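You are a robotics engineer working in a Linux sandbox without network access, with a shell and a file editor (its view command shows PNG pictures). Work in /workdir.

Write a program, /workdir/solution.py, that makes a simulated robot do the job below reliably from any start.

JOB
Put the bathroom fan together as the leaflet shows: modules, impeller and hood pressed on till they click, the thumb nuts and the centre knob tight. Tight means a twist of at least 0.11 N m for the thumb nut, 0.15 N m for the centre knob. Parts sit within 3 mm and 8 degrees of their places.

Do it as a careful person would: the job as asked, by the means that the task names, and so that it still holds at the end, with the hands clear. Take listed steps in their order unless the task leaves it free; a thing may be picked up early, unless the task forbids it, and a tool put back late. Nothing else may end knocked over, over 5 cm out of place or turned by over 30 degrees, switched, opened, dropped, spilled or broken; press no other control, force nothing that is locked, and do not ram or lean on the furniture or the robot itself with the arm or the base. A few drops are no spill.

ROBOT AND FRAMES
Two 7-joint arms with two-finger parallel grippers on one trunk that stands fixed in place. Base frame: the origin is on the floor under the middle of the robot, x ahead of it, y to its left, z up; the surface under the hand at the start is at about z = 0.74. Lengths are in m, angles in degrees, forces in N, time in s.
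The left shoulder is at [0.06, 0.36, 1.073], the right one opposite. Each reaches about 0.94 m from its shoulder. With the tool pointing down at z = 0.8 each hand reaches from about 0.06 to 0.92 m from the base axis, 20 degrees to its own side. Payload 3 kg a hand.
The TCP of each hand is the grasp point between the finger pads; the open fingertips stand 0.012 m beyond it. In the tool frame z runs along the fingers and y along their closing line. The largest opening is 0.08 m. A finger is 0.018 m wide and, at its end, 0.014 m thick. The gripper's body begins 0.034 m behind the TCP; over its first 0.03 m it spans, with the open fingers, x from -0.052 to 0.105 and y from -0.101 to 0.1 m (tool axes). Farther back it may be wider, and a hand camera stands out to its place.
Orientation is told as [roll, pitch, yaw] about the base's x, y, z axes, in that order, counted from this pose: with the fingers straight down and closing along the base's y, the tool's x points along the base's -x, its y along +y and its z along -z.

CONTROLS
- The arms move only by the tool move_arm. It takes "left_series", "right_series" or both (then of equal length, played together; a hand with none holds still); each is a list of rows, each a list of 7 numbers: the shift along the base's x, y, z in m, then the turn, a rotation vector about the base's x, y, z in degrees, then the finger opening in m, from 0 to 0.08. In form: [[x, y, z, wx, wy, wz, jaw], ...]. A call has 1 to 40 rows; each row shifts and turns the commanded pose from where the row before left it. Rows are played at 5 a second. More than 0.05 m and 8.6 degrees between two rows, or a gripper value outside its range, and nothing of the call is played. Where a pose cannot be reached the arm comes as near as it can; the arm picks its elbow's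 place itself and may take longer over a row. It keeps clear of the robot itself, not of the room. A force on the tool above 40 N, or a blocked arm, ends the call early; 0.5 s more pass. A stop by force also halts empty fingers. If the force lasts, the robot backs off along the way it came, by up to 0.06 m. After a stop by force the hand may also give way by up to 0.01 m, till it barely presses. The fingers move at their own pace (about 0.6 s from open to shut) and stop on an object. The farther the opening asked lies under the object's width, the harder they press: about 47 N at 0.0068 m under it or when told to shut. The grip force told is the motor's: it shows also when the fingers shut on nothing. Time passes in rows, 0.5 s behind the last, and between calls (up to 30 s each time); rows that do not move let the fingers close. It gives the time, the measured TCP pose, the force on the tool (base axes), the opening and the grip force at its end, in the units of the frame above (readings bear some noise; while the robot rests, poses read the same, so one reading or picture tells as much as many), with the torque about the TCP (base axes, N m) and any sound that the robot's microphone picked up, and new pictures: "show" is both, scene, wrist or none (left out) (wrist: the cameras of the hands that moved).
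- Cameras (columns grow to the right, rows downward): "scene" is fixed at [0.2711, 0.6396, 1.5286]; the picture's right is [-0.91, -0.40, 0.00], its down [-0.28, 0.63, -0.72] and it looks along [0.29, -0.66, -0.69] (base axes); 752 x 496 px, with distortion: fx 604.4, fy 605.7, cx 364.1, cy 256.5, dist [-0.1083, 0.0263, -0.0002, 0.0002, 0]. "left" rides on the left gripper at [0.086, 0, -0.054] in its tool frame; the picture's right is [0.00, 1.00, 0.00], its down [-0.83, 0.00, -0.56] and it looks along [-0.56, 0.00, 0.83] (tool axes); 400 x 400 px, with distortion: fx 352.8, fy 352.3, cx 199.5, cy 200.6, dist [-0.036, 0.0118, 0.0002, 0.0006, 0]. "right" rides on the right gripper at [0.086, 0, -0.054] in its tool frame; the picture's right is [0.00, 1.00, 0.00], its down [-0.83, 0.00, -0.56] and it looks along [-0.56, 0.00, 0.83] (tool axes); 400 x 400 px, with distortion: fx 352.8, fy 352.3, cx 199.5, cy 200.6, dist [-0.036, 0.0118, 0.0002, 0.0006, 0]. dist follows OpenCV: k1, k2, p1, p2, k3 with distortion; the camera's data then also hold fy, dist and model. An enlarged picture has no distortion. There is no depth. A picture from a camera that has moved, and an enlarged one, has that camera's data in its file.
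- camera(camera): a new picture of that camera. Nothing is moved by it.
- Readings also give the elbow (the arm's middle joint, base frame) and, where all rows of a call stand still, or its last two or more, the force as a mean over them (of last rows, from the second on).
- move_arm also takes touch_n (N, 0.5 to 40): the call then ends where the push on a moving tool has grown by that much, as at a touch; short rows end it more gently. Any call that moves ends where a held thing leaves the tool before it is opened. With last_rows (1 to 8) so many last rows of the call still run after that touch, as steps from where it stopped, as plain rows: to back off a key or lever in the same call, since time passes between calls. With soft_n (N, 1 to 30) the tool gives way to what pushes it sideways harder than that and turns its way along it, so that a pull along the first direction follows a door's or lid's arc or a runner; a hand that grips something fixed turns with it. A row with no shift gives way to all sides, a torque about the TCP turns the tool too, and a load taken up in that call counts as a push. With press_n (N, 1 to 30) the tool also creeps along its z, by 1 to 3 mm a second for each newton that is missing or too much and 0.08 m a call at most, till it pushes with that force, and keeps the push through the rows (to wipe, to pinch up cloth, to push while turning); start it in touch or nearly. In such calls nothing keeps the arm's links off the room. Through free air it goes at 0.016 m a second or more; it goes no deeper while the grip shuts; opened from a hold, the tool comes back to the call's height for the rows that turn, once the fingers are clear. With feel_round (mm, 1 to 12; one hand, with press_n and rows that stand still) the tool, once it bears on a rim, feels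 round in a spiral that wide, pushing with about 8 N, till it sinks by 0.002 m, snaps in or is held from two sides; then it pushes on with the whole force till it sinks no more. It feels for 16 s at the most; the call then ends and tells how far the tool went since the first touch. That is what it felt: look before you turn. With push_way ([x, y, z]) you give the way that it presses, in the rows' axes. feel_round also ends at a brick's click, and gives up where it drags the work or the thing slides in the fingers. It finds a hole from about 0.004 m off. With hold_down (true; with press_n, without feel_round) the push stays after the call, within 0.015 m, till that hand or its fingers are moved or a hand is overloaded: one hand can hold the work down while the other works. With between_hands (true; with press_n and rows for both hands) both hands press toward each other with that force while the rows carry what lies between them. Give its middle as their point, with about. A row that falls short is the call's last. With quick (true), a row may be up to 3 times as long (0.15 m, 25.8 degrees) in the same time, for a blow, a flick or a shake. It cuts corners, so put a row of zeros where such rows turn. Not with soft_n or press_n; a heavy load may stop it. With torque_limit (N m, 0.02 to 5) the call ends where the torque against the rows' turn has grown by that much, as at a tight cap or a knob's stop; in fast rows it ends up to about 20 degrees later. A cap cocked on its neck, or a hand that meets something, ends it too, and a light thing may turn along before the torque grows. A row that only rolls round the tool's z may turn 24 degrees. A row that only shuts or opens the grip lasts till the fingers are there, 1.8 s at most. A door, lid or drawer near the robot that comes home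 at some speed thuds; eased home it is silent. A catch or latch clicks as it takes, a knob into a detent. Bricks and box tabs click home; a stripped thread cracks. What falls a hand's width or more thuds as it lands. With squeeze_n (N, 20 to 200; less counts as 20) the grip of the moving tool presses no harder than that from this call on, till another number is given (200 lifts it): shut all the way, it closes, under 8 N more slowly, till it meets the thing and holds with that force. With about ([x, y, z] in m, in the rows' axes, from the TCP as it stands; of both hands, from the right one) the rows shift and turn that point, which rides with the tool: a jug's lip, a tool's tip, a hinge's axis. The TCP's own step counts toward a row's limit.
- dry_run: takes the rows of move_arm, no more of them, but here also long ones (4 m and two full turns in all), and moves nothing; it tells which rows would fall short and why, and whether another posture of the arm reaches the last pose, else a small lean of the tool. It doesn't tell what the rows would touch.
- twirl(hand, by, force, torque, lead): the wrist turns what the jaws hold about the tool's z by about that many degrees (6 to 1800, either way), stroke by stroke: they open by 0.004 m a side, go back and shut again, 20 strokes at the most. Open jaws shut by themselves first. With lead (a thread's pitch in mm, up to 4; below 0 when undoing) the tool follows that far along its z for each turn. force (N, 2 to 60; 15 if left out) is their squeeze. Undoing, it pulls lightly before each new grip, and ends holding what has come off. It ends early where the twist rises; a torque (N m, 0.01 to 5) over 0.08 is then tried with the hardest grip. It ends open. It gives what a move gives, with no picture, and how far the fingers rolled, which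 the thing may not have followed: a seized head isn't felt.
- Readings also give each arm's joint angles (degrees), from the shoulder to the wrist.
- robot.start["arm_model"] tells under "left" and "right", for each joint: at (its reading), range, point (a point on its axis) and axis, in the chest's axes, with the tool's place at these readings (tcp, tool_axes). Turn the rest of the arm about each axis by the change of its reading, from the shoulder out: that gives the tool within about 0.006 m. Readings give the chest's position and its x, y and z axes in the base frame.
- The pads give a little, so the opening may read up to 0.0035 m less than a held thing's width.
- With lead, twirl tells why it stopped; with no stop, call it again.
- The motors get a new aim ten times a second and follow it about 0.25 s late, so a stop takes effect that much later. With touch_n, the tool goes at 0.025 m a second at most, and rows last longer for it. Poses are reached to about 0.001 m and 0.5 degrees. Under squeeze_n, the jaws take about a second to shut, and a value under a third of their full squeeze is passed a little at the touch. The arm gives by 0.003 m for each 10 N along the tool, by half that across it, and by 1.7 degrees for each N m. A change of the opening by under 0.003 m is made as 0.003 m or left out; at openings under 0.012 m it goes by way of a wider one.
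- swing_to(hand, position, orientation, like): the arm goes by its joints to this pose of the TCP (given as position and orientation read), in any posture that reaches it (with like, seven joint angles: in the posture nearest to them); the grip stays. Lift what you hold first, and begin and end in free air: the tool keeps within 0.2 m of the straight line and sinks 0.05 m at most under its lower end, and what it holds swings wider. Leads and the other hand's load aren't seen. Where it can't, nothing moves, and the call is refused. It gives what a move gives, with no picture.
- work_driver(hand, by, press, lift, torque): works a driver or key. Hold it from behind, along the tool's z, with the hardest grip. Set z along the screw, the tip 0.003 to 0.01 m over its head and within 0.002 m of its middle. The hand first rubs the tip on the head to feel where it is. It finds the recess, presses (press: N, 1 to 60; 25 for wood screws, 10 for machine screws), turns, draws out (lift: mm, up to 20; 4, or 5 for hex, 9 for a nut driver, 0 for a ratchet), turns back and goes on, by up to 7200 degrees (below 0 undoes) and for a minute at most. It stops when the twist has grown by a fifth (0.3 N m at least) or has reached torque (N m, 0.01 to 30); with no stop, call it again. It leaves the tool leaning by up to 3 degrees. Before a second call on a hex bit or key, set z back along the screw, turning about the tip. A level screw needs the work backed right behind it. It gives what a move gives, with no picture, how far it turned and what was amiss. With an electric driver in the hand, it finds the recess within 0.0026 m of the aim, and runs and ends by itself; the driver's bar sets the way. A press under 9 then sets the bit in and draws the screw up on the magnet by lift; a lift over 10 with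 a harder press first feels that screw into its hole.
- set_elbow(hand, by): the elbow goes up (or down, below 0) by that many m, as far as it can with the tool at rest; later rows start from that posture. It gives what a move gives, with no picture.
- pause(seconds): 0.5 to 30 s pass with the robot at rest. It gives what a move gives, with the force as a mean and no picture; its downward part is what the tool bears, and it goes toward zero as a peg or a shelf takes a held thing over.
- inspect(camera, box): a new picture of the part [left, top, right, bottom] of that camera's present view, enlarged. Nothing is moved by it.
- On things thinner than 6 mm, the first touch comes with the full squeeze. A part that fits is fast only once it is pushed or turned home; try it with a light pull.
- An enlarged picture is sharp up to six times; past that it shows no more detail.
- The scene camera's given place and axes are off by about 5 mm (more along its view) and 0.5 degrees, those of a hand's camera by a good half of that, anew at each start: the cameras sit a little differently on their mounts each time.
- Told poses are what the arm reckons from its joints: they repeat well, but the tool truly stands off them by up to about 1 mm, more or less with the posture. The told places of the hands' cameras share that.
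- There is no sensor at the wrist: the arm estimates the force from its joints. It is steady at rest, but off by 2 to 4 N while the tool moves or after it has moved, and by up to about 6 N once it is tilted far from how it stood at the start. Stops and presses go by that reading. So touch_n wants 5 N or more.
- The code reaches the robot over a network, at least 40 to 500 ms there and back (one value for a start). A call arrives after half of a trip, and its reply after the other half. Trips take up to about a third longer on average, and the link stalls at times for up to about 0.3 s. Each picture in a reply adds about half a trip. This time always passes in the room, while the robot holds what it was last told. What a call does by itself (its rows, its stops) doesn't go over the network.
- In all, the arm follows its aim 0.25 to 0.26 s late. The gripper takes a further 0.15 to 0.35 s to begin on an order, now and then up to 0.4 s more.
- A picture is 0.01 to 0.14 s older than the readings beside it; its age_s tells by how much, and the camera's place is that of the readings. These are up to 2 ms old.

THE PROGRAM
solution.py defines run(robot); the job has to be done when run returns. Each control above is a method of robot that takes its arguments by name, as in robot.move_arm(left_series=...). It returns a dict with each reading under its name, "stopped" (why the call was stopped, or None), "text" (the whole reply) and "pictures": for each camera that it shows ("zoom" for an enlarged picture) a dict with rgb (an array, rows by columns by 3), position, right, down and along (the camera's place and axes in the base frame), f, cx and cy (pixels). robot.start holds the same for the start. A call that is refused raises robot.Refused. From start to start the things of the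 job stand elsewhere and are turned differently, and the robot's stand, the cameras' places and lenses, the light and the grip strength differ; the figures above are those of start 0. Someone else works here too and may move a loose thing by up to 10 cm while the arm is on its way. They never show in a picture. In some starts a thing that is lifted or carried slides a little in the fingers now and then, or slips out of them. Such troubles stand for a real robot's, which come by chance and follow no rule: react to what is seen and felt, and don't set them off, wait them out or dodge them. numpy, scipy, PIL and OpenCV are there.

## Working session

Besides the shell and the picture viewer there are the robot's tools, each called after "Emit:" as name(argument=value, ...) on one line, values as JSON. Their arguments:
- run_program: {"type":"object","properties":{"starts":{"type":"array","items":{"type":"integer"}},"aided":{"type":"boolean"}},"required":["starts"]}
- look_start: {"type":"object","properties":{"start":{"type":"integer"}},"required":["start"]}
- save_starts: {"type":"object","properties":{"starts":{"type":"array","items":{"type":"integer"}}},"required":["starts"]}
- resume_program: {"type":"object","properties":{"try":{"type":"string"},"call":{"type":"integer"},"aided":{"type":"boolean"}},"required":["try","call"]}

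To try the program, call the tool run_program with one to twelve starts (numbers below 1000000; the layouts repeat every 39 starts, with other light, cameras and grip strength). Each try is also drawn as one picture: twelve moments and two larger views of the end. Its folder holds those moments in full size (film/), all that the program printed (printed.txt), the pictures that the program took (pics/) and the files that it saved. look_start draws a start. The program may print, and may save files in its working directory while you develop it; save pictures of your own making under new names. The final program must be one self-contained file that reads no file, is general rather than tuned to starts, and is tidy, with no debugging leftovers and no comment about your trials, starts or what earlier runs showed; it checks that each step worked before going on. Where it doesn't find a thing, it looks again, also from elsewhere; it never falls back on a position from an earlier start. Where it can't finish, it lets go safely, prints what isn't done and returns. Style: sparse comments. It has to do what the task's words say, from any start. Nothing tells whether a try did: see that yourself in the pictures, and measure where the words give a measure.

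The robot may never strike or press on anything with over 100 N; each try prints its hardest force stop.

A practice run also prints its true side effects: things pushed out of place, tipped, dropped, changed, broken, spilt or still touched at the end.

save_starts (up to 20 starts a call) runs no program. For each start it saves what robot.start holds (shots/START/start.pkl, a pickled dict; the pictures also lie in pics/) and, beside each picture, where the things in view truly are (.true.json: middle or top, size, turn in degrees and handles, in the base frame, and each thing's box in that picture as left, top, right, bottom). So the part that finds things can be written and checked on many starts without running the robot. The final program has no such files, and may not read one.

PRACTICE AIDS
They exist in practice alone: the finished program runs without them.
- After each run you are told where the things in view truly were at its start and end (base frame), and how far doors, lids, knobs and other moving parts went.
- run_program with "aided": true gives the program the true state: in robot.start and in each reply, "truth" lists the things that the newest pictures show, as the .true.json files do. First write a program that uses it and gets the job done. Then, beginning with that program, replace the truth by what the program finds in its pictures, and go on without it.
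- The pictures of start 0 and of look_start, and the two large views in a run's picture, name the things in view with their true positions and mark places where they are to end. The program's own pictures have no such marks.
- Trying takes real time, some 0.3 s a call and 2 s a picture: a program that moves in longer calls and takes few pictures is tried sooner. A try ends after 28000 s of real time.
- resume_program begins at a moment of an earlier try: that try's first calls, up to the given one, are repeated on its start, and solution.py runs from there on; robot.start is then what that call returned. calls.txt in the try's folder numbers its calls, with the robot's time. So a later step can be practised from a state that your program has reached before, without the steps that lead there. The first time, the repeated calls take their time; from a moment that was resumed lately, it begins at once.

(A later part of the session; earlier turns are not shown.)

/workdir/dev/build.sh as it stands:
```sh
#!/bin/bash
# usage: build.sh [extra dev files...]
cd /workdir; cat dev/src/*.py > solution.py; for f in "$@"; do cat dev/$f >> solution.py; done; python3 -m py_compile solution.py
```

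```bash
cd /workdir; cat dev/src/60_bench.py
```

```text
# ---------------------------------------------------------------- finding, picking and carrying

Plan = namedtuple("Plan", "cost thing arm grasp width opening goal")
# How much wider than a thing the fingers open, and how far aside of and above their best place they may hold it.
CRAMPS = (12, [0], [0]), (8, [0, -5, 5], [0, 3]), (3.5, [0, -4, 4, -7, 7], [0, 2.5, 5])
VANTAGES = ((660, -60), (520, -320), (520, 320), (430, 150), (660, 60), (430, -150), (690, 450), (690, -450))


class Bench:
    """The two arms and what is known of the things on the table."""

    def __init__(self, robot):
        self.arms = Arm(robot, "left"), Arm(robot, "right")
        self.things = []
        self.shunned = []
        self.inland = None

    def all_of(self, kind):
        return [thing for thing in self.things if thing.kind is kind]

    def others(self, *but):
        return [thing for thing in self.things if thing not in but]

    def arm_for(self, point):
        return min(self.arms, key=lambda arm: apart(arm.shoulder, point))

    def use(self, arm):
        if self.arm is not arm:
            self.park()
        self.arm = arm

    def park(self):
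        self.travel(tool(640, 520 * self.arm.sign, 250))
        if self.arm.wound_up:
            self.arm.unwind()

    def travel(self, goal):
        """Goes over whatever is in the way. A load is carried no higher than it has to be."""
        arm = self.arm
        path = np.array([arm.aim, *arm.between(arm.aim, goal, 14)])
        needed = 150 + Relief(self.others(arm.load)).lift(arm, np.array([arm.drawn_in(level(p, 150)) for p in path]))
        steps = np.arange(len(path))
        away = np.abs(steps - steps[:, None])
        heights = (needed - (12 if arm.load else 3) * excess(away, 3)).max(1)
        ends = np.maximum(path[0, 2, 3] - 12 * steps, path[-1, 2, 3] - 12 * steps[::-1]) if arm.load else path[:, 2, 3]
        path = [arm.drawn_in(level(pose, z)) for pose, z in zip(path, np.maximum(heights, ends))]
        rise = arm.between(arm.aim, path[0], 30)
        self.follow(*rise, rise[-1], *path[2:-1:2], path[-1], path[-1], *arm.between(path[-1], goal, 25))

    def follow(self, *poses, **options):
        try:
            self.arm.go(*poses, **options)
        except Trouble:
            self.shunned.append(poses[-1])
            raise

    def rise(self, by=60):
        self.arm.go(self.arm.drawn_in(shift(z=by) @ self.arm.aim), pace=30)

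    # -------- looking

    def look(self, point=None, radius=None, *but):
        arm = self.arm
        picture = arm.picture(point, radius)
        blockers = [(thing.kind.shape, thing.pose) for thing in self.others(*but)]
        return View(picture, arm.mount, [*blockers, (Shape(*fingers(arm.gap)), arm.pose)])

    def look_at(self, thing, margin):
        return self.look(thing.middle, thing.kind.shape.radius + margin, thing)

    def viewpoints(self, point, distance, tilts):
        """Free hand poses that have a point in the middle of the picture, the handiest first."""
        poses = [tool(0, 0, 0, yaw, tilt) for yaw in range(0, 360, 15) for tilt in tilts]
        poses = np.array([shift(*(point - place(pose @ CAMERA, Z * distance))) @ pose for pose in poses])
        cost = Relief(self.others(self.arm.load)).costs(self.arm, shift(z=-20) @ poses, 80)
        cost[self.arm.stretch(poses) > STRETCH - 10] = np.inf
        return poses[np.argsort(cost)[:np.isfinite(cost).sum()]]

    def overlook(self, point, distance):
        poses = self.viewpoints(point, distance, (-15, 0, 15))
        if not len(poses):
            raise Trouble("there is no place to look from")
        self.travel(poses[0])

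    def walk_round(self, poses, count, swing):
        """Goes to some of the viewpoints in turn, spread over a range of directions."""
        yaws = self.arm.yaw(poses) - self.arm.yaw(poses[0])
        for wanted in np.linspace(max(yaws.min(), -swing), min(yaws.max(), swing), count):
            yield self.travel(poses[np.argmin(np.abs(yaws - wanted) + np.arange(len(poses)) / 2)])

    def see(self, thing, reach=8, least=0.45):
        """Measures a resting thing anew. Tells whether it is still there."""
        angles = range(-6, 7, 3) if thing.kind.period or lean(thing.pose) > 10 else [0]
        poses = [spun(thing.pose, a, thing.middle) for a in angles]
        found = settle(self.look_at(thing, reach + 4), thing.kind, poses, reach)
        if found.support < least or found.seen < 12:
            return False
        thing.pose = found.pose
        return True

    def identify(self, kind, spot, reach=22):
        """The thing of a kind that rests on the table about a spot, if there is one."""
        view = self.look(spot + kind.shape.middle * Z, kind.shape.radius + reach)
        fits = []
        for rest in kind.rests:
            period = 360 if lying(rest) else kind.period
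            for sector in np.array_split(np.arange(0, period or 1, 7.5), 1 + period // 90):
                fits.append(settle(view, kind, [flat(*spot, a) @ rest for a in sector], reach))
        best = max(fits, key=lambda found: found.support * found.seen / (found.seen + 10))
        thing = Thing(kind, best.pose)
        return thing if self.has_room(thing) and best.support > 0.5 and best.seen > kind.least_seen else None

    def has_room(self, thing):
        return read(chart(solids(self.things)), thing.middle[None])[0] < thing.middle[2] - 2.5

    def missing(self, kinds):
        return [kind for kind in kinds if len(self.all_of(kind)) < kind.count]

    def scan(self, kinds):
        """Looks for things that rest on the table."""
        view = self.look()
        for kind in self.missing(kinds):
            if kind is LEAFLET:
                self.find_leaflet(view)
                continue
            for spot in candidates(view, kind):
                if self.missing([kind]) and (thing := self.identify(kind, spot)):
                    self.things.append(thing)
                    view.blockers.append((kind.shape, thing.pose))

    def leads(self, kind, relief):
        """Spots in the present view, on the table or on anything, where a thing may have fallen."""
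        heights = cv2.morphologyEx(read(relief.wide[0], GRID), cv2.MORPH_OPEN, np.ones((5, 5)))
        view, ground, spots = self.look(), GRID + heights[..., None] * Z, []
        for spot in candidates(view, kind) + candidates(view, kind, ground) + oddities(view, kind, ground):
            if all(norm(spot - other) > 8 for other in spots):
                spots.append(spot)
        return [spot + kind.shape.middle * Z for spot in spots]

    def rummage(self, kind):
        """Looks for a thing that may lie anyhow, and examines the likeliest finds from three sides."""
        radius, relief = kind.shape.radius + 22, Relief(self.things)
        guesses = [tumble([self.look(spot, radius)], kind, spot, relief) for spot in self.leads(kind, relief)]
        guesses = [Thing(kind, guess.pose) for guess in sorted(guesses, key=merit, reverse=True) if merit(guess) > 0]
        for _ in range(3):
            if not guesses:
                return
            spot = guesses[0].middle
            guesses = [guess for guess in guesses if norm(guess.middle - spot) > 10]
            if thing := self.examine(kind, spot, relief):
                return self.things.append(thing)

    def examine(self, kind, spot, relief):
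        distance = 185 + 1.4 * kind.shape.radius
        if len(self.viewpoints(spot, distance, (0,))) < 5:
            self.use(self.arm_for(spot))
        poses = self.viewpoints(spot, distance, (-24, -12, 0, 12))
        sights = spot + ((poses @ CAMERA)[:, None, :3, 3] - spot) * np.linspace(0.05, 0.7, 60)[:, None]
        if not len(poses) or not (clear := relief.clearance(sights, 0) > 2).any():
            return None
        views = [self.look(spot, kind.shape.radius + 22) for _ in self.walk_round(poses[clear], 3, 70)]
        found = tumble(views, kind, spot, relief)
        thing = Thing(kind, plainest(kind, found.pose))
        return thing if merit(found) > 0.24 and self.has_room(thing) else None

    def find_leaflet(self, view):
        for plate in self.all_of(PLATE):
            if abs(self.arm.at[1]) < 100:
                found = settle(view, LEAFLET, [flat(*plate.middle[:2] + (290, 0), 0, a) for a in range(-24, 25, 6)], 170)
                if found.support > 0.55:
                    self.things.append(Thing(LEAFLET, found.pose))

    def gather(self, kinds, fallen=False):
        """Looks from one place after another till all things of some kinds are found."""
        for yaw, height in ((0, 430), (-45, 380), (45, 380)):
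            for x, y in sorted(VANTAGES, key=lambda at: at[1] * self.arm.sign < 0):
                if self.missing(kinds):
                    self.use(self.arm_for(np.array([x, y, 0])))
                    self.travel(self.arm.drawn_in(tool(x, y, height, yaw, -14)))
                    if self.arm.wound_up:
                        self.arm.unwind()
                    if fallen:
                        self.rummage(kinds[0])
                    if self.missing(kinds):
                        self.scan(kinds)
        if self.missing(kinds):
            raise Lost("cannot find the " + ", ".join(kind.name for kind in self.missing(kinds)))

    def seek(self, thing):
        """Finds a thing that is no longer where it was."""
        self.things.remove(thing)
        for distance in (300, 400):
            if self.missing([thing.kind]):
                self.overlook(thing.middle * (1, 1, 0), distance + thing.kind.shape.radius)
                self.rummage(thing.kind)
        self.gather([thing.kind], True)

    def calibrate(self, plate):
        arm = self.arm
        views = [self.look_at(plate, 0) for _ in self.walk_round(self.viewpoints(plate.middle, 270, (0, 12)), 4, 90)]
        mount, pose, miss = calibrate(views, PLATE, plate.pose, arm.mount)
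        if miss > 0.6:
            raise Trouble(f"the {arm.side} camera's views do not agree")
        arm.mount, plate.pose = mount, pose

    def survey(self):
        self.things = []
        for arm in self.arms:
            self.use(arm)
        self.gather(LANDMARKS)
        for arm in sorted(self.arms, key=lambda arm: arm is not self.arm):
            self.use(arm)
            self.calibrate(self.all_of(PLATE)[0])
        # Before the calibration, one ring of the hood's grille may have been taken for another.
        self.things = self.others(*self.all_of(HOOD))
        with suppress(Lost):
            self.gather(KINDS)
        self.inland = distances(chart([np.vstack([thing.corners for thing in self.things])]) == 0)

    # -------- planning

    def dislike(self, poses):
        """An extra cost for hand poses like those that have failed."""
        cost = np.zeros(len(poses))
        for bad in self.shunned:
            cost += 40 * ((apart(poses[:, :3, 3], bad[:3, 3]) < 25) & (norm(poses[:, :3, :3] - bad[:3, :3], axis=(1, 2)) < 0.6))
        return cost

    def plan(self, thing, goals, extra=0.0, most_tilt=60, cramp=0, holds=grasps):
        """The handiest way to take a thing to one of some poses, or None. The more cramp, the poorer the grip."""
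        slack, asides, ups = CRAMPS[cramp]
        relief, best = Relief(self.others(thing)), None
        own = Relief([thing])
        for arm, (poses, width) in itertools.product(self.arms, holds(thing)):
            poses = poses[own.clearance(place_all(poses, np.vstack([BODY, *fingers(width + 12)])), 0) > 0.5]
            if not len(poses):
                continue
            shifts = list(itertools.product(asides, ups))
            picks = np.repeat([abs(x) + z for x, z in shifts], len(poses)) + 3.0 * (arm is not self.arm)
            poses = np.vstack([shift(z=z) @ poses @ shift(x) for x, z in shifts])
            picks += relief.costs(arm, poses, width + slack) + self.dislike(poses)
            for k in np.argsort(picks):
                if picks[k] >= (best.cost if best else np.inf):
                    break
                ends = goals @ inv(thing.pose) @ poses[k]
                if lean(ends[0] @ DOWN) > most_tilt:
                    continue
                cost = picks[k] + relief.costs(arm, ends, width + 8) + self.dislike(ends) + extra
                cost += np.abs(arm.yaw(ends) - arm.yaw(poses[k])) / 90
                if cost.min() < (best.cost if best else np.inf):
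                    best = Plan(cost.min(), thing, arm, poses[k], width, width + slack, goals[cost.argmin()])
        return best

    def open_places(self, thing, rest, towards, avoid=()):
        """Poses on free parts of the table, where the arm that works at a point reaches well, and their costs."""
        spots = block(range(300, 900, 10), range(-600, 600, 10), [0])
        radius = apart(thing.corners, thing.middle).max()
        room = read(distances(chart([*solids(self.others(thing)), *avoid]) > 0), spots) - radius
        cost = excess(70, room) + apart(spots, thing.middle) / 20
        cost += excess(apart(spots, self.arm_for(towards).shoulder), 680) / 2
        cost[(room < 12) | (read(self.inland, spots) < min(radius, 25))] = np.inf
        goals, costs = [], []
        while len(goals) < 8 * 24 and np.isfinite(cost.min()):
            spot = spots[cost.argmin()]
            goals += [flat(*spot, a) @ rest for a in range(0, 360, 15)]
            costs += [cost.min()] * 24
            cost[apart(spots, spot) < 70] = np.inf
        if not goals:
            raise Trouble(f"there is no room to put the {thing.kind.name} down")
        return np.array(goals), np.array(costs)

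    # -------- handling

    def take_hold(self, plan):
        """Grips a thing. Gives False if it turns out to lie otherwise than was planned for."""
        thing, kind, planned = plan.thing, plan.thing.kind, plan.thing.pose
        self.use(plan.arm)
        arm = self.arm
        arm.jaw = plan.opening
        self.travel(shift(z=55) @ plan.grasp)
        if arm.wound_up:
            self.park()
            self.travel(shift(z=55) @ plan.grasp)
        if not self.see(thing):
            self.seek(thing)
            return False
        grasp = thing.pose @ inv(planned) @ plan.grasp
        if apart(grasp[:3, 3], plan.grasp[:3, 3]) > 5:
            return False
        self.follow(shift(z=55) @ grasp, grasp, touch_n=12)
        arm.grip(0, squeeze_n=kind.squeeze)
        arm.width = plan.width if thing.stands else np.clip(arm.gap + 1, min(kind.widths), plan.width)
        if not arm.holding:
            self.shunned.append(grasp)
            raise Trouble(f"the fingers did not close on the {kind.name}")
        across = arm.level_frame[:3, 1]
        thing.pose = shift(*across * (across @ (arm.at - thing.middle))) @ thing.pose
        if kind.soft and lean(thing.pose) < 6:
            thing.pose = flat(*thing.pose[:3, 3], heading(across) - 90)
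        arm.load, arm.hold = thing, inv(arm.pose) @ thing.pose
        return True

    def see_load(self):
        """Measures how the load lies in the fingers. Tells whether it was made out."""
        arm, thing, kind = self.arm, self.arm.load, self.arm.load.kind
        if not arm.holding:
            raise Trouble(f"the {kind.name} has slipped out")
        view = self.look_at(thing, 10)
        if kind.soft:
            kind = replace(kind, edges=kind.edges * [[(1.04, arm.gap / arm.width, 1)] * 2 + [(1, 1, 1)] * 4])
        spread = (2, 0.7, 2, 0.2, 1.5, 2 if kind.period else 0)
        fits = [fit([view], kind, shift(z=-sunk) @ thing.pose, spread, 3.0, arm.level_frame) for sunk in (0, 3, 6)]
        found = max(fits, key=lambda found: found.support + 0.1 * (found is fits[0]))
        if found.support < 0.45:
            return False
        change = found.pose @ inv(thing.pose)
        if found.support > 0.8 and lean(change) > 4:
            thing.pose = found.pose
        else:
            # The picture shows well only what lies across the line of sight. What slides, slides down.
            axes, seen = arm.level_frame[:3, :3], place(thing.pose, visible(view, kind, found.pose)[0][:, 0]).mean(0)
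            slid, across = (place(change, seen) - seen) @ axes, np.cross((seen - view.pose[:3, 3]) @ axes, Y)
            across /= norm(across)
            off, trust = slid @ across, min(1, 2.5 * (found.support - 0.4))
            doubt = np.array((0.5, 0, 8) if off < -1.2 else (4, 0, 0.5) if off > 1.5 else (0.4, 0, 0.16))
            step = off * doubt * across / (doubt @ across ** 2 + 0.16 / trust) + 0.8 * trust * slid[1] * Y
            thing.pose = shift(*axes @ step) @ spun(thing.pose, trust * heading(change[:3, 0]), thing.middle)
        arm.hold = inv(arm.pose) @ thing.pose
        return True

    def let_go(self):
        arm = self.arm
        arm.play([arm.pose])
        arm.load = None
        arm.grip(arm.width + 8)
        self.rise()

    def put_down(self, goal):
        arm, thing = self.arm, self.arm.load
        self.travel(shift(z=16) @ goal @ inv(arm.hold))
        self.see_load()
        hand = goal @ inv(arm.hold)
        if lean(inv(hand) @ arm.pose) > 8:
            hand = level(arm.pose, arm.at[2] - thing.corners[:, 2].min())
        arm.feel(shift(z=-3) @ hand, 5)
        self.let_go()
        thing.pose = goal

    def plan_ferry(self, thing, towards, avoid):
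        """A way to take a thing to a better place, upright or as near to that as one grip allows."""
        rests, plan = [np.eye(4)], None
        if lean(thing.pose) > 135:
            rests = [raised(thing, 90), raised(thing, 72)]
        elif lying(thing.pose) and thing.kind.widths[2] < thing.kind.widths[0]:
            # A squat part falls flat by itself from over half way.
            rests += [raised(thing, 75), raised(thing, 60)]
        for cramp, rest in itertools.product((0, 1), rests):
            plan = plan or self.plan(thing, *self.open_places(thing, rest, towards, avoid), cramp=cramp)
        if plan:
            return plan
        # It is moved as it lies, to where it can be taken better.
        goals, costs = self.open_places(thing, raised(thing, 0), towards, avoid)
        holds = [(inv(thing.pose) @ pose, width) for poses, width in grasps(thing) for pose in poses]
        relief = Relief(self.others(thing))
        after = [relief.costs(arm, goals @ hold, width + 30) for hold, width in holds for arm in self.arms
                 if lean(thing.pose) > 45 and place(hold, BODY)[:, 2].min() > 4]
        costs += np.min([np.full(len(goals), 500), *after], 0)
        for cramp, way in itertools.product((1, 2), (grasps, clutches)):
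            plan = plan or self.plan(thing, goals, costs, cramp=cramp, holds=way)
        return plan

    def ferry(self, thing, towards, avoid=()):
        plan = self.plan_ferry(thing, towards, avoid)
        if not plan:
            raise Trouble(f"the {thing.kind.name} cannot be reached")
        if self.take_hold(plan):
            self.put_down(plan.goal)
            if not (thing.stands and self.see(thing, 8, 0.7)):
                self.seek(thing)
```

```bash
cd /workdir; cat dev/src/70_job.py
```

```text
# ---------------------------------------------------------------- the job

@dataclass(eq=False)
class Seat:
    """Where a part goes on the back plate. The heights are those of its underside."""
    kind: Kind
    at: tuple
    entry: float            # where it may first touch
    home: float
    play: float = 3.0       # how far above home it rests once it has gone in
    clicks: bool = False
    twist: float = 0.0      # N m that it has to bear once it is tight
    base: Kind = PLATE      # what it is lined up with
    part: Thing = None
    done: bool = False


SEARCH = np.vstack([0 * X, 0 * X, 1.3 * spoke([0, 180, 60, 240, 120, 300]), 2.3 * spoke([30, 210, 150, 330])])


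def leaflet_order():
    middle = (0, 0)
    return [*(Seat(BUSH, stud[:2], 37, 10) for stud in STUDS),
            Seat(MOTOR, middle, 27, 9),
            *(Seat(NUT, stud[:2], 37, 23, 7.5, twist=0.11) for stud in STUDS),
            Seat(HUMIDITY, SOCKETS[HUMIDITY.name], 14, 5, 7.5, True),
            Seat(TIMER, SOCKETS[TIMER.name], 14, 5, 7.5, True),
            Seat(CAPACITOR, SOCKETS[CAPACITOR.name], 16, 4),
            Seat(IMPELLER, middle, 67, 48, 6, True, base=MOTOR),
            Seat(HOOD, middle, 20, 4, 6, True),
            Seat(MAT, middle, 126, 82, base=HOOD),
            Seat(DISC, middle, 126, 100, 6, base=HOOD),
            Seat(KNOB, middle, 126, 116.5, 7.5, twist=0.15, base=HOOD)]


class Job(Bench):
    def __init__(self, robot):
        super().__init__(robot)
        self.seats = leaflet_order()

    @property
    def plate(self):
        return self.all_of(PLATE)[0]

    def goal(self, seat):
        base = self.all_of(seat.base)[0].pose
        return flat(*base[:2, 3], 0, heading(base[:3, 0])) @ shift(*seat.at, seat.home)

    # -------- the back plate

    @property
    def fan(self):
        return [thing for thing in self.things if thing.mounted or thing.kind is PLATE]

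    def move_fan(self, change):
        for thing in self.fan:
            thing.pose = change @ thing.pose

    def locate(self, least=0.75):
        """Measures where the fan stands, by its hood once that is on. Tells whether the hand could stay for it."""
        outside = next((hood for hood in self.all_of(HOOD) if hood.mounted), self.plate)
        before = outside.pose
        stayed = self.see(outside, 6, least)
        if not stayed:
            self.overlook(outside.middle, 370)
        if not stayed and not self.see(outside, 12, 0.7):
            whole = replace(outside.kind, shape=Shape(*(place(inv(before), solid) for solid in solids(self.fan))))
            poses = [spun(before, a, outside.middle) for a in range(-42, 43, 3)]
            found = settle(self.look(outside.middle, 240, *self.fan), whole, poses, 115, 36)
            if found.support < 0.5:
                raise Lost("cannot find the fan")
            outside.pose = found.pose
        change, outside.pose = level(outside.pose, before[2, 3]) @ inv(before), before
        self.move_fan(change)
        return stayed

    def approach(self, pose):
        """Goes to pose(), which depends on where the fan stands, and measures the fan from there."""
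        for least in (0.75, 0.45):
            self.travel(pose())
            if self.locate(least):
                return
        raise Trouble("cannot make the fan out")

    def work_spot(self):
        """The best shift of the plate for reaching it and turning the nuts, and what lies in its way."""
        pose, steps = self.plate.pose, block(range(-300, 301, 10), range(-250, 251, 10), [0])
        loose = self.others(*self.fan)
        studs, middles = place(pose, STUDS) + steps[:, None], pose[:3, 3] + steps
        sockets = place(pose, [(*at, 0) for at in SOCKETS.values()]) + steps[:, None]
        left, right = (arm.shoulder for arm in self.arms)
        lack = np.max([np.minimum(apart(studs, left), apart(studs, right)).max(1) - 770,
                       apart(sockets, left).max(1) - 810, apart(middles, right) - 780,
                       114 - read(distances(chart(solids(loose)) > 65), studs).min(1)], 0)
        if lack[len(steps) // 2] <= 0:
            return 0 * X, []
        cost = norm(steps, axis=1) / 10 + 2 * excess(lack, -15) + 100 * excess(lack, -4)
        cost += 2 * excess(62, read(self.inland, middles))
        track, crossed = steps[:, None, None] * np.linspace(0, 1, 12)[:, None, None] @ pose[:3, :3], []
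        for thing in loose:
            x, y = ((thing.outline - pose[:2, 3]) @ pose[:2, :2]).T
            gaps = np.maximum(np.abs(x - track[..., 0]), np.abs(y - track[..., 1])).min(-1) - 91
            crossed.append(gaps.min(1) < np.minimum(10, gaps[:, 0] - 1))
            cost += crossed[-1] * (1e6 if thing.kind in LANDMARKS else 35)
        best = cost.argmin()
        return steps[best], [thing for thing, hit in zip(loose, crossed) if hit[best]]

    def plan_slide(self, step):
        """The handiest pinch on the plate's rim for sliding it."""
        pose, fan = self.plate.pose, Relief(self.things)
        rest = Relief(self.others(*self.fan))
        sides = [pose @ turn(z=a) for a in range(0, 360, 90)]
        poses = np.vstack([tilted(place(side, (83.2, along, 8)), heading(side[:3, 0]) + np.array([90, -90]), (-20, 0, 20))
                           for side in sides for along in range(-60, 61, 15)])
        plans = []
        for arm in self.arms:
            cost = fan.costs(arm, poses, 16) + self.dislike(poses)
            cost += np.max([rest.costs(arm, shift(*step * part) @ poses, 3) for part in np.linspace(0, 1, 8)], 0)
            plans.append(Plan(cost.min(), self.plate, arm, poses[cost.argmin()], 8, 16, shift(*step)))
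        return min(plans, key=lambda plan: plan.cost)

    def slide(self, step):
        plan, planned = self.plan_slide(step), self.plate.pose
        if np.isinf(plan.cost):
            raise Trouble("the back plate cannot be slid")
        self.use(plan.arm)
        arm = self.arm
        arm.jaw, arm.width = plan.opening, plan.width
        self.travel(shift(z=70) @ plan.grasp)
        if self.locate():
            grasp = self.plate.pose @ inv(planned) @ plan.grasp
            self.follow(shift(z=70) @ grasp, grasp, touch_n=12)
            arm.grip(0, squeeze_n=200)
            start = arm.pose
            arm.play(arm.between(arm.aim, plan.goal @ arm.aim, 12))
            self.move_fan(shift(*(arm.at - start[:3, 3])[:2]))
            self.let_go()
            self.locate()

    def make_room(self):
        for _ in range(12):
            step, in_the_way = self.work_spot()
            if in_the_way:
                corners = self.plate.corners
                self.ferry(in_the_way[0], self.plate.middle + step, [np.vstack([corners, corners + step])])
            elif step.any():
                self.slide(step)
            else:
                return

    # -------- putting parts on

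    def press(self, force, rest):
        """Pushes down in steps, giving way sideways, till it pushes with a force or something clicks."""
        arm = self.arm
        for _ in range(10):
            push = arm.force - rest
            if push[2] > force - 2 or arm.clicked:
                return
            down = 0.3 * min(10, force - push[2])
            step = push * (0.12, 0.12, 0) - down * (Z + 0.25 * spoke(heading(arm.at - arm.shoulder)))
            if not arm.play([shift(*step) @ arm.aim]):
                return

    def fetch(self, seat):
        """Picks up a part for a seat. Gives the turn in which it is to go on."""
        for _ in range(8):
            self.gather([seat.kind], True)
            goal, loose = self.goal(seat), [thing for thing in self.all_of(seat.kind) if not thing.mounted]
            loose.sort(key=lambda thing: (thing.stands, apart(thing.middle, goal[:3, 3])))
            plans = [self.plan(thing, turns(goal, seat.kind), most_tilt=26) for thing in loose if loose[0].stands]
            if not any(plans):
                self.ferry(loose[0], goal[:3, 3])
                continue
            plan = min(filter(None, plans), key=lambda plan: plan.cost)
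            if seat.kind.shape.radius > 45:
                self.use(plan.arm)
                self.overlook(goal[:3, 3], 260)
                if not self.locate():
                    continue
            if self.take_hold(plan):
                return inv(goal) @ plan.goal
        raise Trouble(f"cannot get hold of the {seat.kind.name}")

    def insert(self, seat, spin):
        arm, thing = self.arm, self.arm.load
        bulky, gripped = seat.kind.shape.radius > 45, arm.hold

        def hand(z):
            return shift(z=z - seat.home) @ self.goal(seat) @ spin @ inv(arm.hold) @ shift(*offset)

        for misses, offset in enumerate(SEARCH):
            if bulky:
                self.travel(hand(seat.entry + 20))
            else:
                self.approach(lambda: hand(seat.entry + 20))
            if not self.see_load() and misses:
                raise Trouble(f"the {thing.kind.name} has slipped")
            self.follow(hand(seat.entry + 18))
            rest, arm.clicked = arm.force, False
            arm.feel(hand(seat.home - 4))
            if arm.clicked or thing.pose[2, 3] < seat.home + seat.play:
                break
        else:
            raise Trouble(f"the {thing.kind.name} does not go on")
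        if not seat.clicks and (arm.pose @ gripped)[2, 3] > seat.entry - 1.5:
            raise Trouble(f"the {thing.kind.name} has slid too far in the fingers")
        self.press(46 if seat.clicks else 10, rest)
        if seat.clicks and not arm.clicked:
            raise Trouble(f"the {thing.kind.name} has not clicked")
        if not seat.clicks and (not arm.holding or thing.pose[2, 3] < seat.home - 7):
            raise Trouble(f"the {thing.kind.name} has missed its seat")
        arm.load, seat.part, thing.mounted = None, thing, True
        thing.pose = level(self.goal(seat) @ spin, max(thing.pose[2, 3], seat.home))
        self.let_go()

    def sits(self, seat, above):
        """Measures a part on its seat. Tells whether it is there, and no more than so far above home."""
        self.locate()
        thing = seat.part
        found = fit([self.look_at(thing, 6)], thing.kind, thing.pose, (0.7, 0.7, 2, 0.3, 0.3, 1), 3.0)
        error = found.pose[:3, 3] - self.goal(seat)[:3, 3]
        if found.support < 0.3 or norm(error[:2]) > 3 or error[2] > above:
            return False
        thing.pose = found.pose
        return True

    def start_over(self, seat):
        thing, seat.part = seat.part, None
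        thing.mounted = False
        self.seek(thing)
        raise Trouble(f"the {thing.kind.name} did not sit as it should")

    def install(self, seat):
        if not all(other.done for other in self.seats if other.kind is NUT):
            self.make_room()
        if not seat.part:
            self.insert(seat, self.fetch(seat))
        # A part that has clicked or is on its thread is never pulled off again.
        if not self.sits(seat, seat.play) and not (seat.clicks or seat.twist):
            self.start_over(seat)
        if seat.twist:
            self.screw(seat)
        seat.done = True

    # -------- screwing

    def straddle(self, seat):
        """Brings the open fingers round a nut or knob on its thread."""
        arm, thing = self.arm, seat.part
        arm.width = thing.kind.widths[0]
        arm.jaw = arm.width + 9

        def hand(above):
            at = (*self.goal(seat)[:2, 3], thing.pose[2, 3] + thing.kind.grip + above)
            return tool(*at, arm.middle_yaw(shift(*at)))

        self.approach(lambda: hand(40))
        self.follow(hand(30), hand(1.5), touch_n=12)

    def tighten(self, seat):
        """Turns on while pressing down, which keeps the fan from turning along. Gives the twist borne."""
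        arm, idle, twists = self.arm, [], []
        for _ in range(3):
            arm.roll(-4, 4)
            idle.append(arm.twist)
        rest, arm.clicked = arm.force, False
        arm.grip(0, squeeze_n=200)
        if not arm.holding:
            raise Trouble(f"the fingers did not close on the {seat.kind.name}")
        self.press(16, rest)
        # The pads may slide over the ribs for some 20 degrees before they bite.
        while len(twists) < 8 and sum(twists[-2:]) / 2 < seat.twist + 0.17:
            arm.roll(-5, 5)
            twists.append(arm.twist - np.mean(idle))
        arm.play([arm.pose])
        self.let_go()
        return np.convolve(twists, (0.5, 0.5)).max()

    def screw(self, seat):
        thing, tight = seat.part, 0
        self.use(self.arm_for(thing.middle))
        for _ in range(10):
            self.straddle(seat)
            rolled, seated = self.arm.twirl(800, 0.06)
            if self.arm.gap < self.arm.width - 2:
                self.start_over(seat)
            thing.pose = level(thing.pose, max(seat.home, thing.pose[2, 3] - PITCH * rolled / 360))
            if seated:
                self.straddle(seat)
                if self.tighten(seat) > seat.twist + 0.04:
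                    tight += 1
                    if self.sits(seat, 2.5) or tight == 3:
                        return
        raise Trouble(f"the {thing.kind.name} does not get tight")

    # -------- when something has gone wrong

    def release(self):
        """Frees the hand. What it holds is put on the table."""
        arm, thing = self.arm, self.arm.load
        if thing and arm.holding:
            self.rise(40)
            goals, costs = self.open_places(thing, np.eye(4), self.plate.middle)
            costs += Relief(self.others(thing)).costs(arm, goals @ inv(arm.hold), arm.width + 8)
            self.put_down(goals[costs.argmin()])
            return
        arm.load = None
        arm.grip(min(80, max(arm.jaw, arm.gap + 8)))
        with suppress(Trouble):
            self.rise()

    def recover(self):
        thing = self.arm.load
        self.release()
        if self.arm.wound_up:
            self.park()
        if thing:
            self.seek(thing)

    def persist(self, step):
        """Tries a step till it works, with the hand freed in between."""
        patience = 8
        while True:
            try:
                if patience < 8:
                    self.recover()
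                return step()
            except (Trouble, self.arm.robot.Refused) as trouble:
                print(trouble)
                patience -= 4 if isinstance(trouble, Lost) else 1
                if patience <= 0:
                    raise Trouble("giving up") from trouble

    def assemble(self):
        self.persist(self.survey)
        for seat in self.seats:
            self.persist(lambda: self.install(seat))

    def withdraw(self):
        """Lets go safely, whatever the state, and takes the hand away."""
        with suppress(Trouble):
            if not self.seats[-1].done:
                self.release()
        with suppress(Trouble):
            if self.arm.load:
                self.arm.feel(level(self.arm.aim, 12))
                self.let_go()
            self.park()


def run(robot):
    job = Job(robot)
    try:
        job.assemble()
    except Trouble as trouble:
        print(trouble)
    finally:
        job.withdraw()
    left = [seat.kind.name for seat in job.seats if not seat.done]
    print("not done: " + ", ".join(left) if left else "the fan is together")
```

```bash
cd /workdir; cat dev/dbg.py; cat dev/t24.py; cat tmp/plan.py; cat tmp/mc.py; nproc
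```

```text
# ======================================== DEV ONLY
import functools, traceback, pickle, time
np.set_printoptions(suppress=True,precision=1,linewidth=200)
_LOG=open('log.txt','w'); _ST=dict(t=0,truth=[],n=0,depth=0,pic=0,full=None)
def _log(*a): print(f"{_ST['t']:6.1f} #{_ST['n']}",' '*_ST['depth'],*a,file=_LOG,flush=True)
def _fmt(p): return f"{np.round(p[:3,3],1)} y{heading(p[:3,0]):.0f} l{lean(p):.0f}"
def _hand(a,p): return f"{a.side[0]}{np.round(p[:3,3],1)} y{a.yaw(p):.0f} t{lean(p@DOWN):.0f}"
def _true(kind,pose):
    c=[t for t in _ST['truth'] if t['name'].replace('fan ','')==kind.name]
    if not c or kind is LEAFLET: return ''
    m=place(pose,kind.shape.middle*Z); t=min(c,key=lambda t:norm(np.array(t['centre'])*1000-TABLE-m)); q=np.array(t['centre'])*1000-TABLE
    if kind is MOTOR: q=q-14*spoke(t['yaw']+90)
    if 'module' in kind.name: m=place(pose,(0,0,18))
    return f"err{np.round(m-q,1)} tilt{t['tilt']}"
class _Robot:
    def __init__(s,r): s.r=r; s.start=r.start; s.Refused=r.Refused
    def __getattr__(s,n):
        def f(**k):
            r=getattr(s.r,n)(**k); _ST['n']+=1; _ST['t']=r.get('clock',_ST['t'])
            if r.get('pictures'): _ST['pic']+=1
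            _ST['r']=r
            if r.get('truth'): _ST['truth']=r['truth']
            x=[l[:130] for l in r['text'].split('\n') if n=='move_arm' and not l.startswith(('left_','right_','chest','clock','stops so far')) and 'allow a turn' not in l and 'as much as was asked' not in l]
            if x: _log('  >',x)
            return r
        return f
_fit=fit
def fit(views,kind,pose,*a,**k):
    f=_fit(views,kind,pose,*a,**k); _ST['last']=(views,kind,f); _ST.setdefault('fits',[]).append((views,kind,f)); return f
_tumble=tumble
def tumble(views,kind,spot,relief):
    t0=time.process_time(); f=_tumble(views,kind,spot,relief); _ST['fits']=[]
    _log('tumble',len(views),kind.name,spot,f"{f.support:.2f}/{f.seen}",_fmt(f.pose),_true(kind,f.pose),f"{time.process_time()-t0:.0f}s"); _draw('tumble%d'%len(views),views,kind,f)
    pickle.dump(dict(kind=kind.name,spot=spot,truth=_ST['truth'],views=[{**v.__dict__,'image':v.image.round().astype(np.uint8),'blockers':[(s.solids,p) for s,p in v.blockers]} for v in views]),open(f"tumble_{_ST['n']}.pkl",'wb'))
    return f
def _draw(tag,views,kind,f):
    ims=[]
    for view in views:
        im=view.image.clip(0,255).astype(np.uint8); ims.append(im)
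        for u in visible(view,kind,f.pose)[1]: cv2.circle(im,tuple((u*16).astype(int)),12,(255,0,0),-1,cv2.LINE_AA,4)
        cv2.putText(im,f"{_ST['n']} {tag} {f.support:.2f}/{f.seen}",(3,14),0,.5,(255,255,0),1)
    cv2.imwrite(f"x_{_ST['n']:04d}_{tag}_{kind.name.split()[-1]}.jpg",np.hstack(ims)[...,::-1])
def _wrap(cls,name,pre=None,post=None,fits=False):
    g=getattr(cls,name)
    def f(s,*a,**k):
        if pre and (m:=str(pre(s,*a,**k))): _log(name,m)
        _ST['depth']+=1
        if fits: _ST['fits']=[]
        try: r=g(s,*a,**k)
        except Trouble as e: _log('!!',name,e); raise
        finally:
            _ST['depth']-=1
            if fits and _ST['fits']:
                v,kd,ft=max(_ST['fits'],key=lambda q:q[2].support) if name in('identify','see_load') else _ST['fits'][-1]
                _log(name,kd.name,f"{ft.support:.2f}/{ft.seen}",_fmt(ft.pose),_true(kd,ft.pose)); _draw(name,v,kd,ft); _ST['fits']=[]
        if post: _log(name,post(s,r,*a,**k))
        return r
    setattr(cls,name,f)
_wrap(Bench,'see',fits=True); _wrap(Bench,'identify',fits=True); _wrap(Bench,'find_leaflet',fits=True)
def _tf(a,kind,pose):
    c=[t for t in _ST['truth'] if t['name'].replace('fan ','')==kind.name]
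    if not c: return ''
    m=place(pose,kind.shape.middle*Z); t=min(c,key=lambda t:norm(np.array(t['centre'])*1000-TABLE-m)); q=np.array(t['centre'])*1000-TABLE
    if kind is MOTOR: q=q-14*spoke(t['yaw']+90)
    return np.round((m-q-_ST.get('perr',0)*np.array([1,1,0]))@a.level_frame[:3,:3],1)
def _pre_load(s,*a): _ST['prior']=s.arm.load.pose; return ''
_wrap(Bench,'see_load',_pre_load,fits=True,post=lambda s,r,*a:f"{r} ERR {s.arm.load.kind.name.split()[-1]} prior{_tf(s.arm,s.arm.load.kind,_ST['prior'])} raw{_tf(s.arm,s.arm.load.kind,_ST['last'][2].pose)} used{_tf(s.arm,s.arm.load.kind,s.arm.load.pose)} hold {s.arm.hold[:3,3]} gap {s.arm.gap:.1f}")
_wrap(Bench,'take_hold',lambda s,p:f"{p.thing.kind.name} {_hand(p.arm,p.grasp)} cost {p.cost:.0f}",lambda s,r,p:f"{r} hold {s.arm.hold[:3,3]} gap {s.arm.gap:.1f} J{s.arm.joints.round().astype(int)}" if r else r,True)
def _perr(s,r,*a):
    o=next((h for h in s.all_of(HOOD) if h.mounted),s.plate); c=[t for t in _ST['truth'] if o.kind.name in t['name']]
    if c: _ST['perr']=o.pose[:3,3]-(np.array(c[0]['centre'])*1000-TABLE)
    return f"{r} J{s.arm.joints.round().astype(int)}"
_wrap(Job,'locate',post=_perr)
_wrap(Bench,'calibrate',post=lambda s,r,p:f"{s.arm.side} {s.arm.mount[:3,3]} {rotvec(s.arm.mount).round(2).tolist()} {_fmt(p.pose)} {_true(PLATE,p.pose)}")
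_wrap(Bench,'examine',post=lambda s,r,*a:r and _fmt(r.pose)); _wrap(Bench,'put_down',lambda s,g:_hand(s.arm,g@inv(s.arm.hold))); _wrap(Bench,'seek',lambda s,t:t.kind.name); _wrap(Bench,'ferry',lambda s,t,*a:t.kind.name+' '+_fmt(t.pose)); _wrap(Bench,'rummage',lambda s,k:k.name); _wrap(Bench,'scan',lambda s,k:_hand(s.arm,s.arm.pose))
_wrap(Job,'install',lambda s,t:_save(s,t)); _wrap(Job,'slide',lambda s,t:t); _wrap(Job,'recover',lambda s:'RECOVER'); _wrap(Job,'sits',fits=True,post=lambda s,r,*a:r); _wrap(Job,'start_over',lambda s,t:'OVER')
_wrap(Job,'insert',lambda s,t,sp:_hand(s.arm,s.goal(t)@sp@inv(s.arm.hold)))
_wrap(Arm,'feel',post=lambda s,r,*a:f"{r} off{(s.pose-a[0])[:2,3]} z {s.at[2]:.1f} part {s.load.pose[2,3] if s.load else 0:.1f} F{s.force} gap {s.gap:.1f}")
_wrap(Job,'press',post=lambda s,r,f,rest:f"z {s.arm.at[2]:.1f} part {s.arm.load.pose[2,3] if s.arm.load else 0:.1f} F{s.arm.force-rest} gap {s.arm.gap:.1f} {s.arm.clicked}")
_wrap(Arm,'twirl',post=lambda s,r,*a:f"{a} {r} {s.at} y{s.yaw(s.pose):.0f} {s.stop if not r[1] else ''} gap {s.gap:.1f}")
def _rel(job,seat):
    a=job.arm; a.picture(a.at,30)
    P=[t for t in _ST['truth'] if 'plate' in t['name'] or ('hood' in t['name'] and seat.kind is KNOB)]; N=[t for t in _ST['truth'] if t['name']==seat.kind.name]
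    if not P or not N: return ''
    N=min(N,key=lambda t:norm(np.array(t['centre'])*1000-TABLE-a.at)); return f"fan {P[0]['yaw']} rel {wrap(N['yaw']-P[0]['yaw']):.0f} z {N['centre'][2]}"
_wrap(Job,'tighten',_rel,lambda s,r,t:_rel(s,t)+f" twist {r:.2f} {s.arm.clicked}")
_wrap(Arm,'unwind',lambda s:f"J{s.joints}",lambda s,r:f"J{s.joints} {s.stop}")
def _save(job,seat):
    st=dict(things=[(t.kind.name,t.pose,t.mounted) for t in job.things],arms=[(a.mount,a.aim,a.jaw) for a in job.arms],arm=job.arms.index(job.arm),
      seats=[(t.done,job.things.index(t.part) if t.part in job.things else None) for t in job.seats],inland=cv2.resize(job.inland,None,fx=.2,fy=.2).astype(np.uint8))
    pickle.dump(st,open(f"state_{_ST['n']}.pkl",'wb')); return '======== '+seat.kind.name
def _load(job,st):
    K={k.name:k for k in KINDS}; job.things=[Thing(K[n],p,m) for n,p,m in st['things']]; job.arm=job.arms[st['arm']]
    for a,(m,aim,jaw) in zip(job.arms,st['arms']): a.mount,a.aim,a.jaw=m,aim,jaw
    for t,(d,p) in zip(job.seats,st['seats']): t.done,t.part=d,(None if p is None else job.things[p])
    job.inland=cv2.resize(st['inland'],None,fx=5,fy=5).astype(np.float32)
_run=run
def run(robot):
    try: _run(_Robot(robot))
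    except Exception as e: _log(traceback.format_exc()); print('CRASH',repr(e))
    finally: _log('pictures',_ST['pic'],'cpu',time.process_time())

_ins0=Job.insert; _RNG={}
def _insert(s,seat,spin):
    rng=_RNG.setdefault(0,np.random.default_rng(int(s.plate.middle[0]*10))); a=s.arm; thing=a.load; small=thing.kind.shape.radius<45
    if not getattr(seat,'dropped',0) and rng.random()<(0.8 if small else 0.5):
        seat.dropped=1
        hand=s.goal(seat)@spin@inv(a.hold); over=rng.random()<(.7 if small else .5)
        at=place(s.plate.pose,(*rng.uniform(-75,75,2),0)) if over and small else a.at+(hand[:3,3]-a.at)*(rng.uniform(.3,.7) if over else 0)
        pose=tool(*at[:2],150,a.yaw(hand if over else a.pose),rng.uniform(-35,25) if small else rng.uniform(-6,6))
        pose=shift(z=Relief(s.others(thing)).lift(a,pose[None])[0]+rng.uniform(0,25))@pose
        if a.stretch(pose)<STRETCH:
            s.travel(pose); _log('TEST DROP',thing.kind.name,_fmt(thing.pose)); a.grip(a.width+10); s.see_load()
    seat.dropped=1
    return _ins0(s,seat,spin)
Job.insert=_insert
exec(open('/workdir/dev/off.py').read())
from multiprocessing import Pool
V=len(sys.argv)>1
class R:
    start=pickle.load(open('/workdir/shots/0/start.pkl','rb'))
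def one(s):
    log=[]; t0=time.time()
    class J(Job):
        def travel(self,g): pass
        def overlook(self,*a): pass
        def locate(self): return True
        def gather(self,k,f=0): pass
        def see(self,*a): return True
        def take_hold(self,p):
            self.use(p.arm); self.arm.load=p.thing; self.arm.hold=inv(p.grasp)@p.thing.pose; self.last=p; return True
        def d(self,p): return f"{p.thing.kind.name.split()[-1][:3] if 'mod' not in p.thing.kind.name else p.thing.kind.name[:3]}{p.arm.side[0].upper()}{lean(p.grasp@DOWN):.0f}/{p.cost:.0f}"
        def put_down(self,g): V and print(fmt(self.arm.load.pose),"->",fmt(g)); self.arm.load.pose=g; self.arm.load=None; log.append('['+self.d(self.last)+']')
        def slide(self,st):
            p=self.plan_slide(st); log.append(f'SLIDE{st[:2].astype(int)}{p.cost:.0f}'); self.move_fan(shift(*st))
        def insert(self,seat,spin):
            self.arm.load.pose=self.goal(seat)@spin; self.arm.load.mounted=True; seat.part=self.arm.load; self.arm.load=None
            if self.last.cost>25: log.append(self.d(self.last))
        def sits(self,*a): return True
        def screw(self,s): pass
    j=J(R); j.arm=j.arms[0]
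    j.things=[Thing(BYNAME[tname(t)],tpose(t)) for t in TRUTH[s] if 'leaf' not in t['name']]
    if s==13: j.things.append(Thing(MOTOR,flat(600,400)))
    P=j.plate.pose
    j.things.append(Thing(LEAFLET,flat(P[0,3]+300,P[1,3])))
    if any((read(Relief([j.things[-1]]).wide[6],t.outline)>0).any() for t in j.things[:-1]): j.things[-1].pose=shift(60)@j.things[-1].pose
    j.inland=distances(chart([np.vstack([t.corners for t in j.things])])==0)
    for seat in j.seats:
        try: j.install(seat)
        except Exception as e: log.append('FAIL '+seat.kind.name+' '+repr(e)); seat.done=True
    return f"{s} {time.time()-t0:.0f}s "+' '.join(log)
for l in Pool(os.cpu_count()).map(one,[int(a) for a in sys.argv[1:]] or range(39)): print(l)
exec(open('/workdir/dev/off.py').read())
from multiprocessing import Pool
class R: start=pickle.load(open('/workdir/shots/0/start.pkl','rb'))
def inside(things,t):
    pts=place(t.pose,np.vstack([drum(t.kind.widths[0]/2-.5,.5,t.kind.widths[2]-.5),[t.kind.shape.middle]]))
    for o in things:
        q=place(inv(o.pose),pts)
        if any(((q@f[:,:3].T+f[:,3]).max(1)<0).any() for f in o.kind.shape.faces): return True
def scene(seed,kind):
    rng=np.random.default_rng(seed); j=Job(R); P=flat(rng.uniform(560,680),rng.uniform(-80,80),0,rng.uniform(0,360))
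    j.things=[Thing(PLATE,P),Thing(LEAFLET,flat(P[0,3]+320,P[1,3]))]
    n={BUSH:rng.integers(0,3),NUT:4+rng.integers(0,3),CAPACITOR:9}[kind]
    for s in j.seats[:n]: j.things.append(Thing(s.kind,j.goal(s),True))
    j.inland=np.full(CELLS[::-1],100,np.float32)
    while True:
        at=rng.uniform(-80,80,2) if rng.random()<.5 else np.array(j.seats[n].at)+rng.normal(0,20,2)
        if np.abs(at).max()>80: continue
        r=np.eye(4) if rng.random()<.6 and kind is not CAPACITOR else shift(z=kind.widths[0]/2)@turn(x=90)@shift(z=-kind.widths[2]/2)
        t=Thing(kind,plainest(kind,P@flat(*at,4,rng.uniform(0,360))@r))
        if not inside(j.things,t): break
    j.things.append(t); return j,t,at
def one(a):
    j,t,at=scene(a[0],BYNAME[a[1]]); t0=time.time(); p=j.plan_ferry(t,j.plate.middle,())
    return a[0],at.round(),round(lean(t.pose)),p and round(p.opening-p.width),round(time.time()-t0)
if __name__=='__main__':
  for name in sys.argv[1:]:
    res=Pool(2).map(one,[(s,name) for s in range(50)])
    print(name,{k:sum(r[3]==k for r in res) for k in (12,8,4,None)},'max t',max(r[4] for r in res),[(r[0],r[1].tolist(),r[2]) for r in res if not r[3]])
2
```

```bash
cd /workdir; cat dev/off.py; dev/build.sh; time timeout 560 python3 tmp/plan.py
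```

```text
import sys,glob,json,pickle,os,time
import numpy as np, cv2
np.set_printoptions(suppress=True,precision=2,linewidth=200)
for f in sorted(glob.glob('/workdir/dev/src/*.py')): exec(compile(open(f).read(),f,'exec'))
BYNAME={k.name:k for k in KINDS}
def loadpic(png):
    p=json.load(open(png[:-4]+'.json')); p['rgb']=cv2.imread(png)[...,::-1].copy(); return p
def fmt(p): return f"{np.round(p[:3,3],2)} yaw {heading(p[:3,0]):.2f} lean {lean(p):.2f}"
def overlay(view,kind=None,pose=None,k=1):
    im=cv2.resize(view.image.clip(0,255).astype(np.uint8),None,fx=k,fy=k,interpolation=cv2.INTER_CUBIC)
    if kind is not None:
        for u in visible(view,kind,pose)[1]: cv2.circle(im,tuple(((u+.5)*k*16-8).astype(int)),14,(255,0,0),-1,cv2.LINE_AA,4)
    return im[...,::-1]
def sheet(ims,cols,name='/workdir/tmp/m.png'):
    ims=list(ims); ims+=[ims[0]*0]*(-len(ims)%cols); cv2.imwrite(name,np.vstack([np.hstack(ims[i:i+cols]) for i in range(0,len(ims),cols)]))
def fingers0(gap): return Shape(*[(c+Y*gap/2)*(1,s,1) for s in(1,-1) for c in (block((-11,11),(-1.5,16.5),(-7,14)),block((-12.5,12.5),(5,28),(-35,-5)))])
def mkview(d,pose=None,gap=80):
    v=View.__new__(View); v.__dict__.update(d); v.rgb=cv2.imdecode(d['rgb'],1); v.image=cv2.GaussianBlur(v.rgb.astype(np.float32),(0,0),0.8); v.blockers=[(fingers0(gap),pose)] if pose is not None else []; return v
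def survey(s):
    out=pickle.load(open(glob.glob(f'/workdir/runs/*_start{s}/survey.pkl')[-1],'rb'))
    for r in out: r['wide']=mkview(r['wide'],r['pose']); r['zooms']=[(t,mkview(z,r['pose'])) for t,z in r['zooms']]
    return out
TRUTH=pickle.load(open('/workdir/truth.pkl','rb'))
def tname(t): return t['name'].replace('fan ','')
def tpose(t):
    c=np.array(t['centre'])*1000; P=flat(c[0],c[1],0,t['yaw'])
    if 'motor' in t['name']: P=P@shift(y=-14)
    if 'module' in t['name']: P=P@shift(z=11)@turn(x=90)@shift(z=-18)
    return P
0 7s SLIDE[-30  20]1 [humL33/125] [timL33/114]
1 4s nutL20/38 [humL33/117] [timL33/137]
2 12s [busR0/24] [nutR0/32] SLIDE[-70  40]0 [nutL40/124] [humL52/150] [timL33/147]
3 4s SLIDE[-20  20]0 [humL33/103] [timL33/105]
4 5s SLIDE[-40   0]0 [nutL33/83] [humL52/111] [timL33/107] knoR26/31
5 6s SLIDE[ 0 20]0 [humL52/129] [timL33/104]
6 5s [humL52/153] [timL33/106]
7 15s [busL0/14] [nutL0/47] SLIDE[-110   40]15 [humL15/57] FAIL humidity module AttributeError("type object 'R' has no attribute 'inspect'") [timL0/88] FAIL timer module AttributeError("type object 'R' has no attribute 'inspect'") impL15/32
8 6s [busL33/92] nutL15/28 [humL33/133] [timL33/109]
9 5s SLIDE[30 50]0 [humL33/118] [timL33/119]
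10 11s [motL5/70] SLIDE[-40  50]2 [nutL40/102] [humL0/40] FAIL humidity module AttributeError("type object 'R' has no attribute 'inspect'") [timL33/120]
11 8s SLIDE[-30  30]1 [motL46/211] [humL0/61] FAIL humidity module AttributeError("type object 'R' has no attribute 'inspect'") [timL33/134] impL15/25 matR26/45
12 5s SLIDE[-30  40]0 [humL33/149] [timL33/105]
13 9s SLIDE[-60  10]0 [humL15/66] FAIL humidity module AttributeError("type object 'R' has no attribute 'inspect'") [timL0/45] FAIL timer module AttributeError("type object 'R' has no attribute 'inspect'")
14 6s SLIDE[-40  30]1 [humL33/104] [timL33/113]
15 9s SLIDE[-20  50]0 [humR0/49] FAIL humidity module AttributeError("type object 'R' has no attribute 'inspect'") [timL33/122]
16 8s SLIDE[-20  50]0 [humL0/67] FAIL humidity module AttributeError("type object 'R' has no attribute 'inspect'") [timL33/136]
17 9s SLIDE[-50  30]2 [humL0/42] FAIL humidity module AttributeError("type object 'R' has no attribute 'inspect'") [timL33/106]
18 4s [humL52/125] [timL33/101]
19 6s [busR0/8] SLIDE[-60  30]0 [humL52/112] [timL33/102]
20 10s SLIDE[-20  10]0 [humL0/38] FAIL humidity module AttributeError("type object 'R' has no attribute 'inspect'") [timL0/41] FAIL timer module AttributeError("type object 'R' has no attribute 'inspect'")
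21 5s [humL33/118] [timL33/101]
22 17s [busL0/12] [busL0/20] SLIDE[-60  60]0 [humL0/45] FAIL humidity module AttributeError("type object 'R' has no attribute 'inspect'") [timL33/103]
23 9s SLIDE[-10  30]0 [humL0/64] FAIL humidity module AttributeError("type object 'R' has no attribute 'inspect'") [timR33/137]
24 10s SLIDE[-30  30]1 motR15/34 [humL33/103] [timR0/43] FAIL timer module AttributeError("type object 'R' has no attribute 'inspect'")
25 5s SLIDE[-20  40]0 [humL33/103] [timL33/103]
26 5s SLIDE[-20  20]0 [humL52/141] [timL52/172]
27 6s [motL0/70] SLIDE[10 50]2 [humL52/110] [timL52/124]
28 10s [busR0/11] SLIDE[-90  50]1 [humL33/109] [timR33/122] FAIL filter mat IndexError('list index out of range')
29 5s SLIDE[-20  10]0 [humL33/123] [timL33/161] impL20/34
30 5s SLIDE[-80  30]0 [humL33/187] [timL33/142]
31 5s SLIDE[ 0 50]1 [humL33/104] [timL33/128] [capL33/76] impL15/29
32 5s SLIDE[-40   0]0 [busR40/116] nutL15/30 [humL33/145] [timL33/108]
33 6s [humL33/119] [timL5/42] FAIL timer module AttributeError("type object 'R' has no attribute 'inspect'")
34 6s [timL33/132] [humR33/164] SLIDE[-90  80]1 [matR26/132]
35 5s SLIDE[-80  20]0 [humL15/102] FAIL humidity module AttributeError("type object 'R' has no attribute 'inspect'") [timL52/110]
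36 6s SLIDE[-60  30]0 nutR20/44 [humL10/107] FAIL humidity module AttributeError("type object 'R' has no attribute 'inspect'") [timL33/120]
37 6s SLIDE[-10  40]0 [humL33/105] [timL33/104]
38 13s [busR0/9] SLIDE[-60  50]1 [humL0/59] FAIL humidity module AttributeError("type object 'R' has no attribute 'inspect'") [timL33/106]
real	2m31.191s
user	4m30.544s
sys	0m6.690s
```

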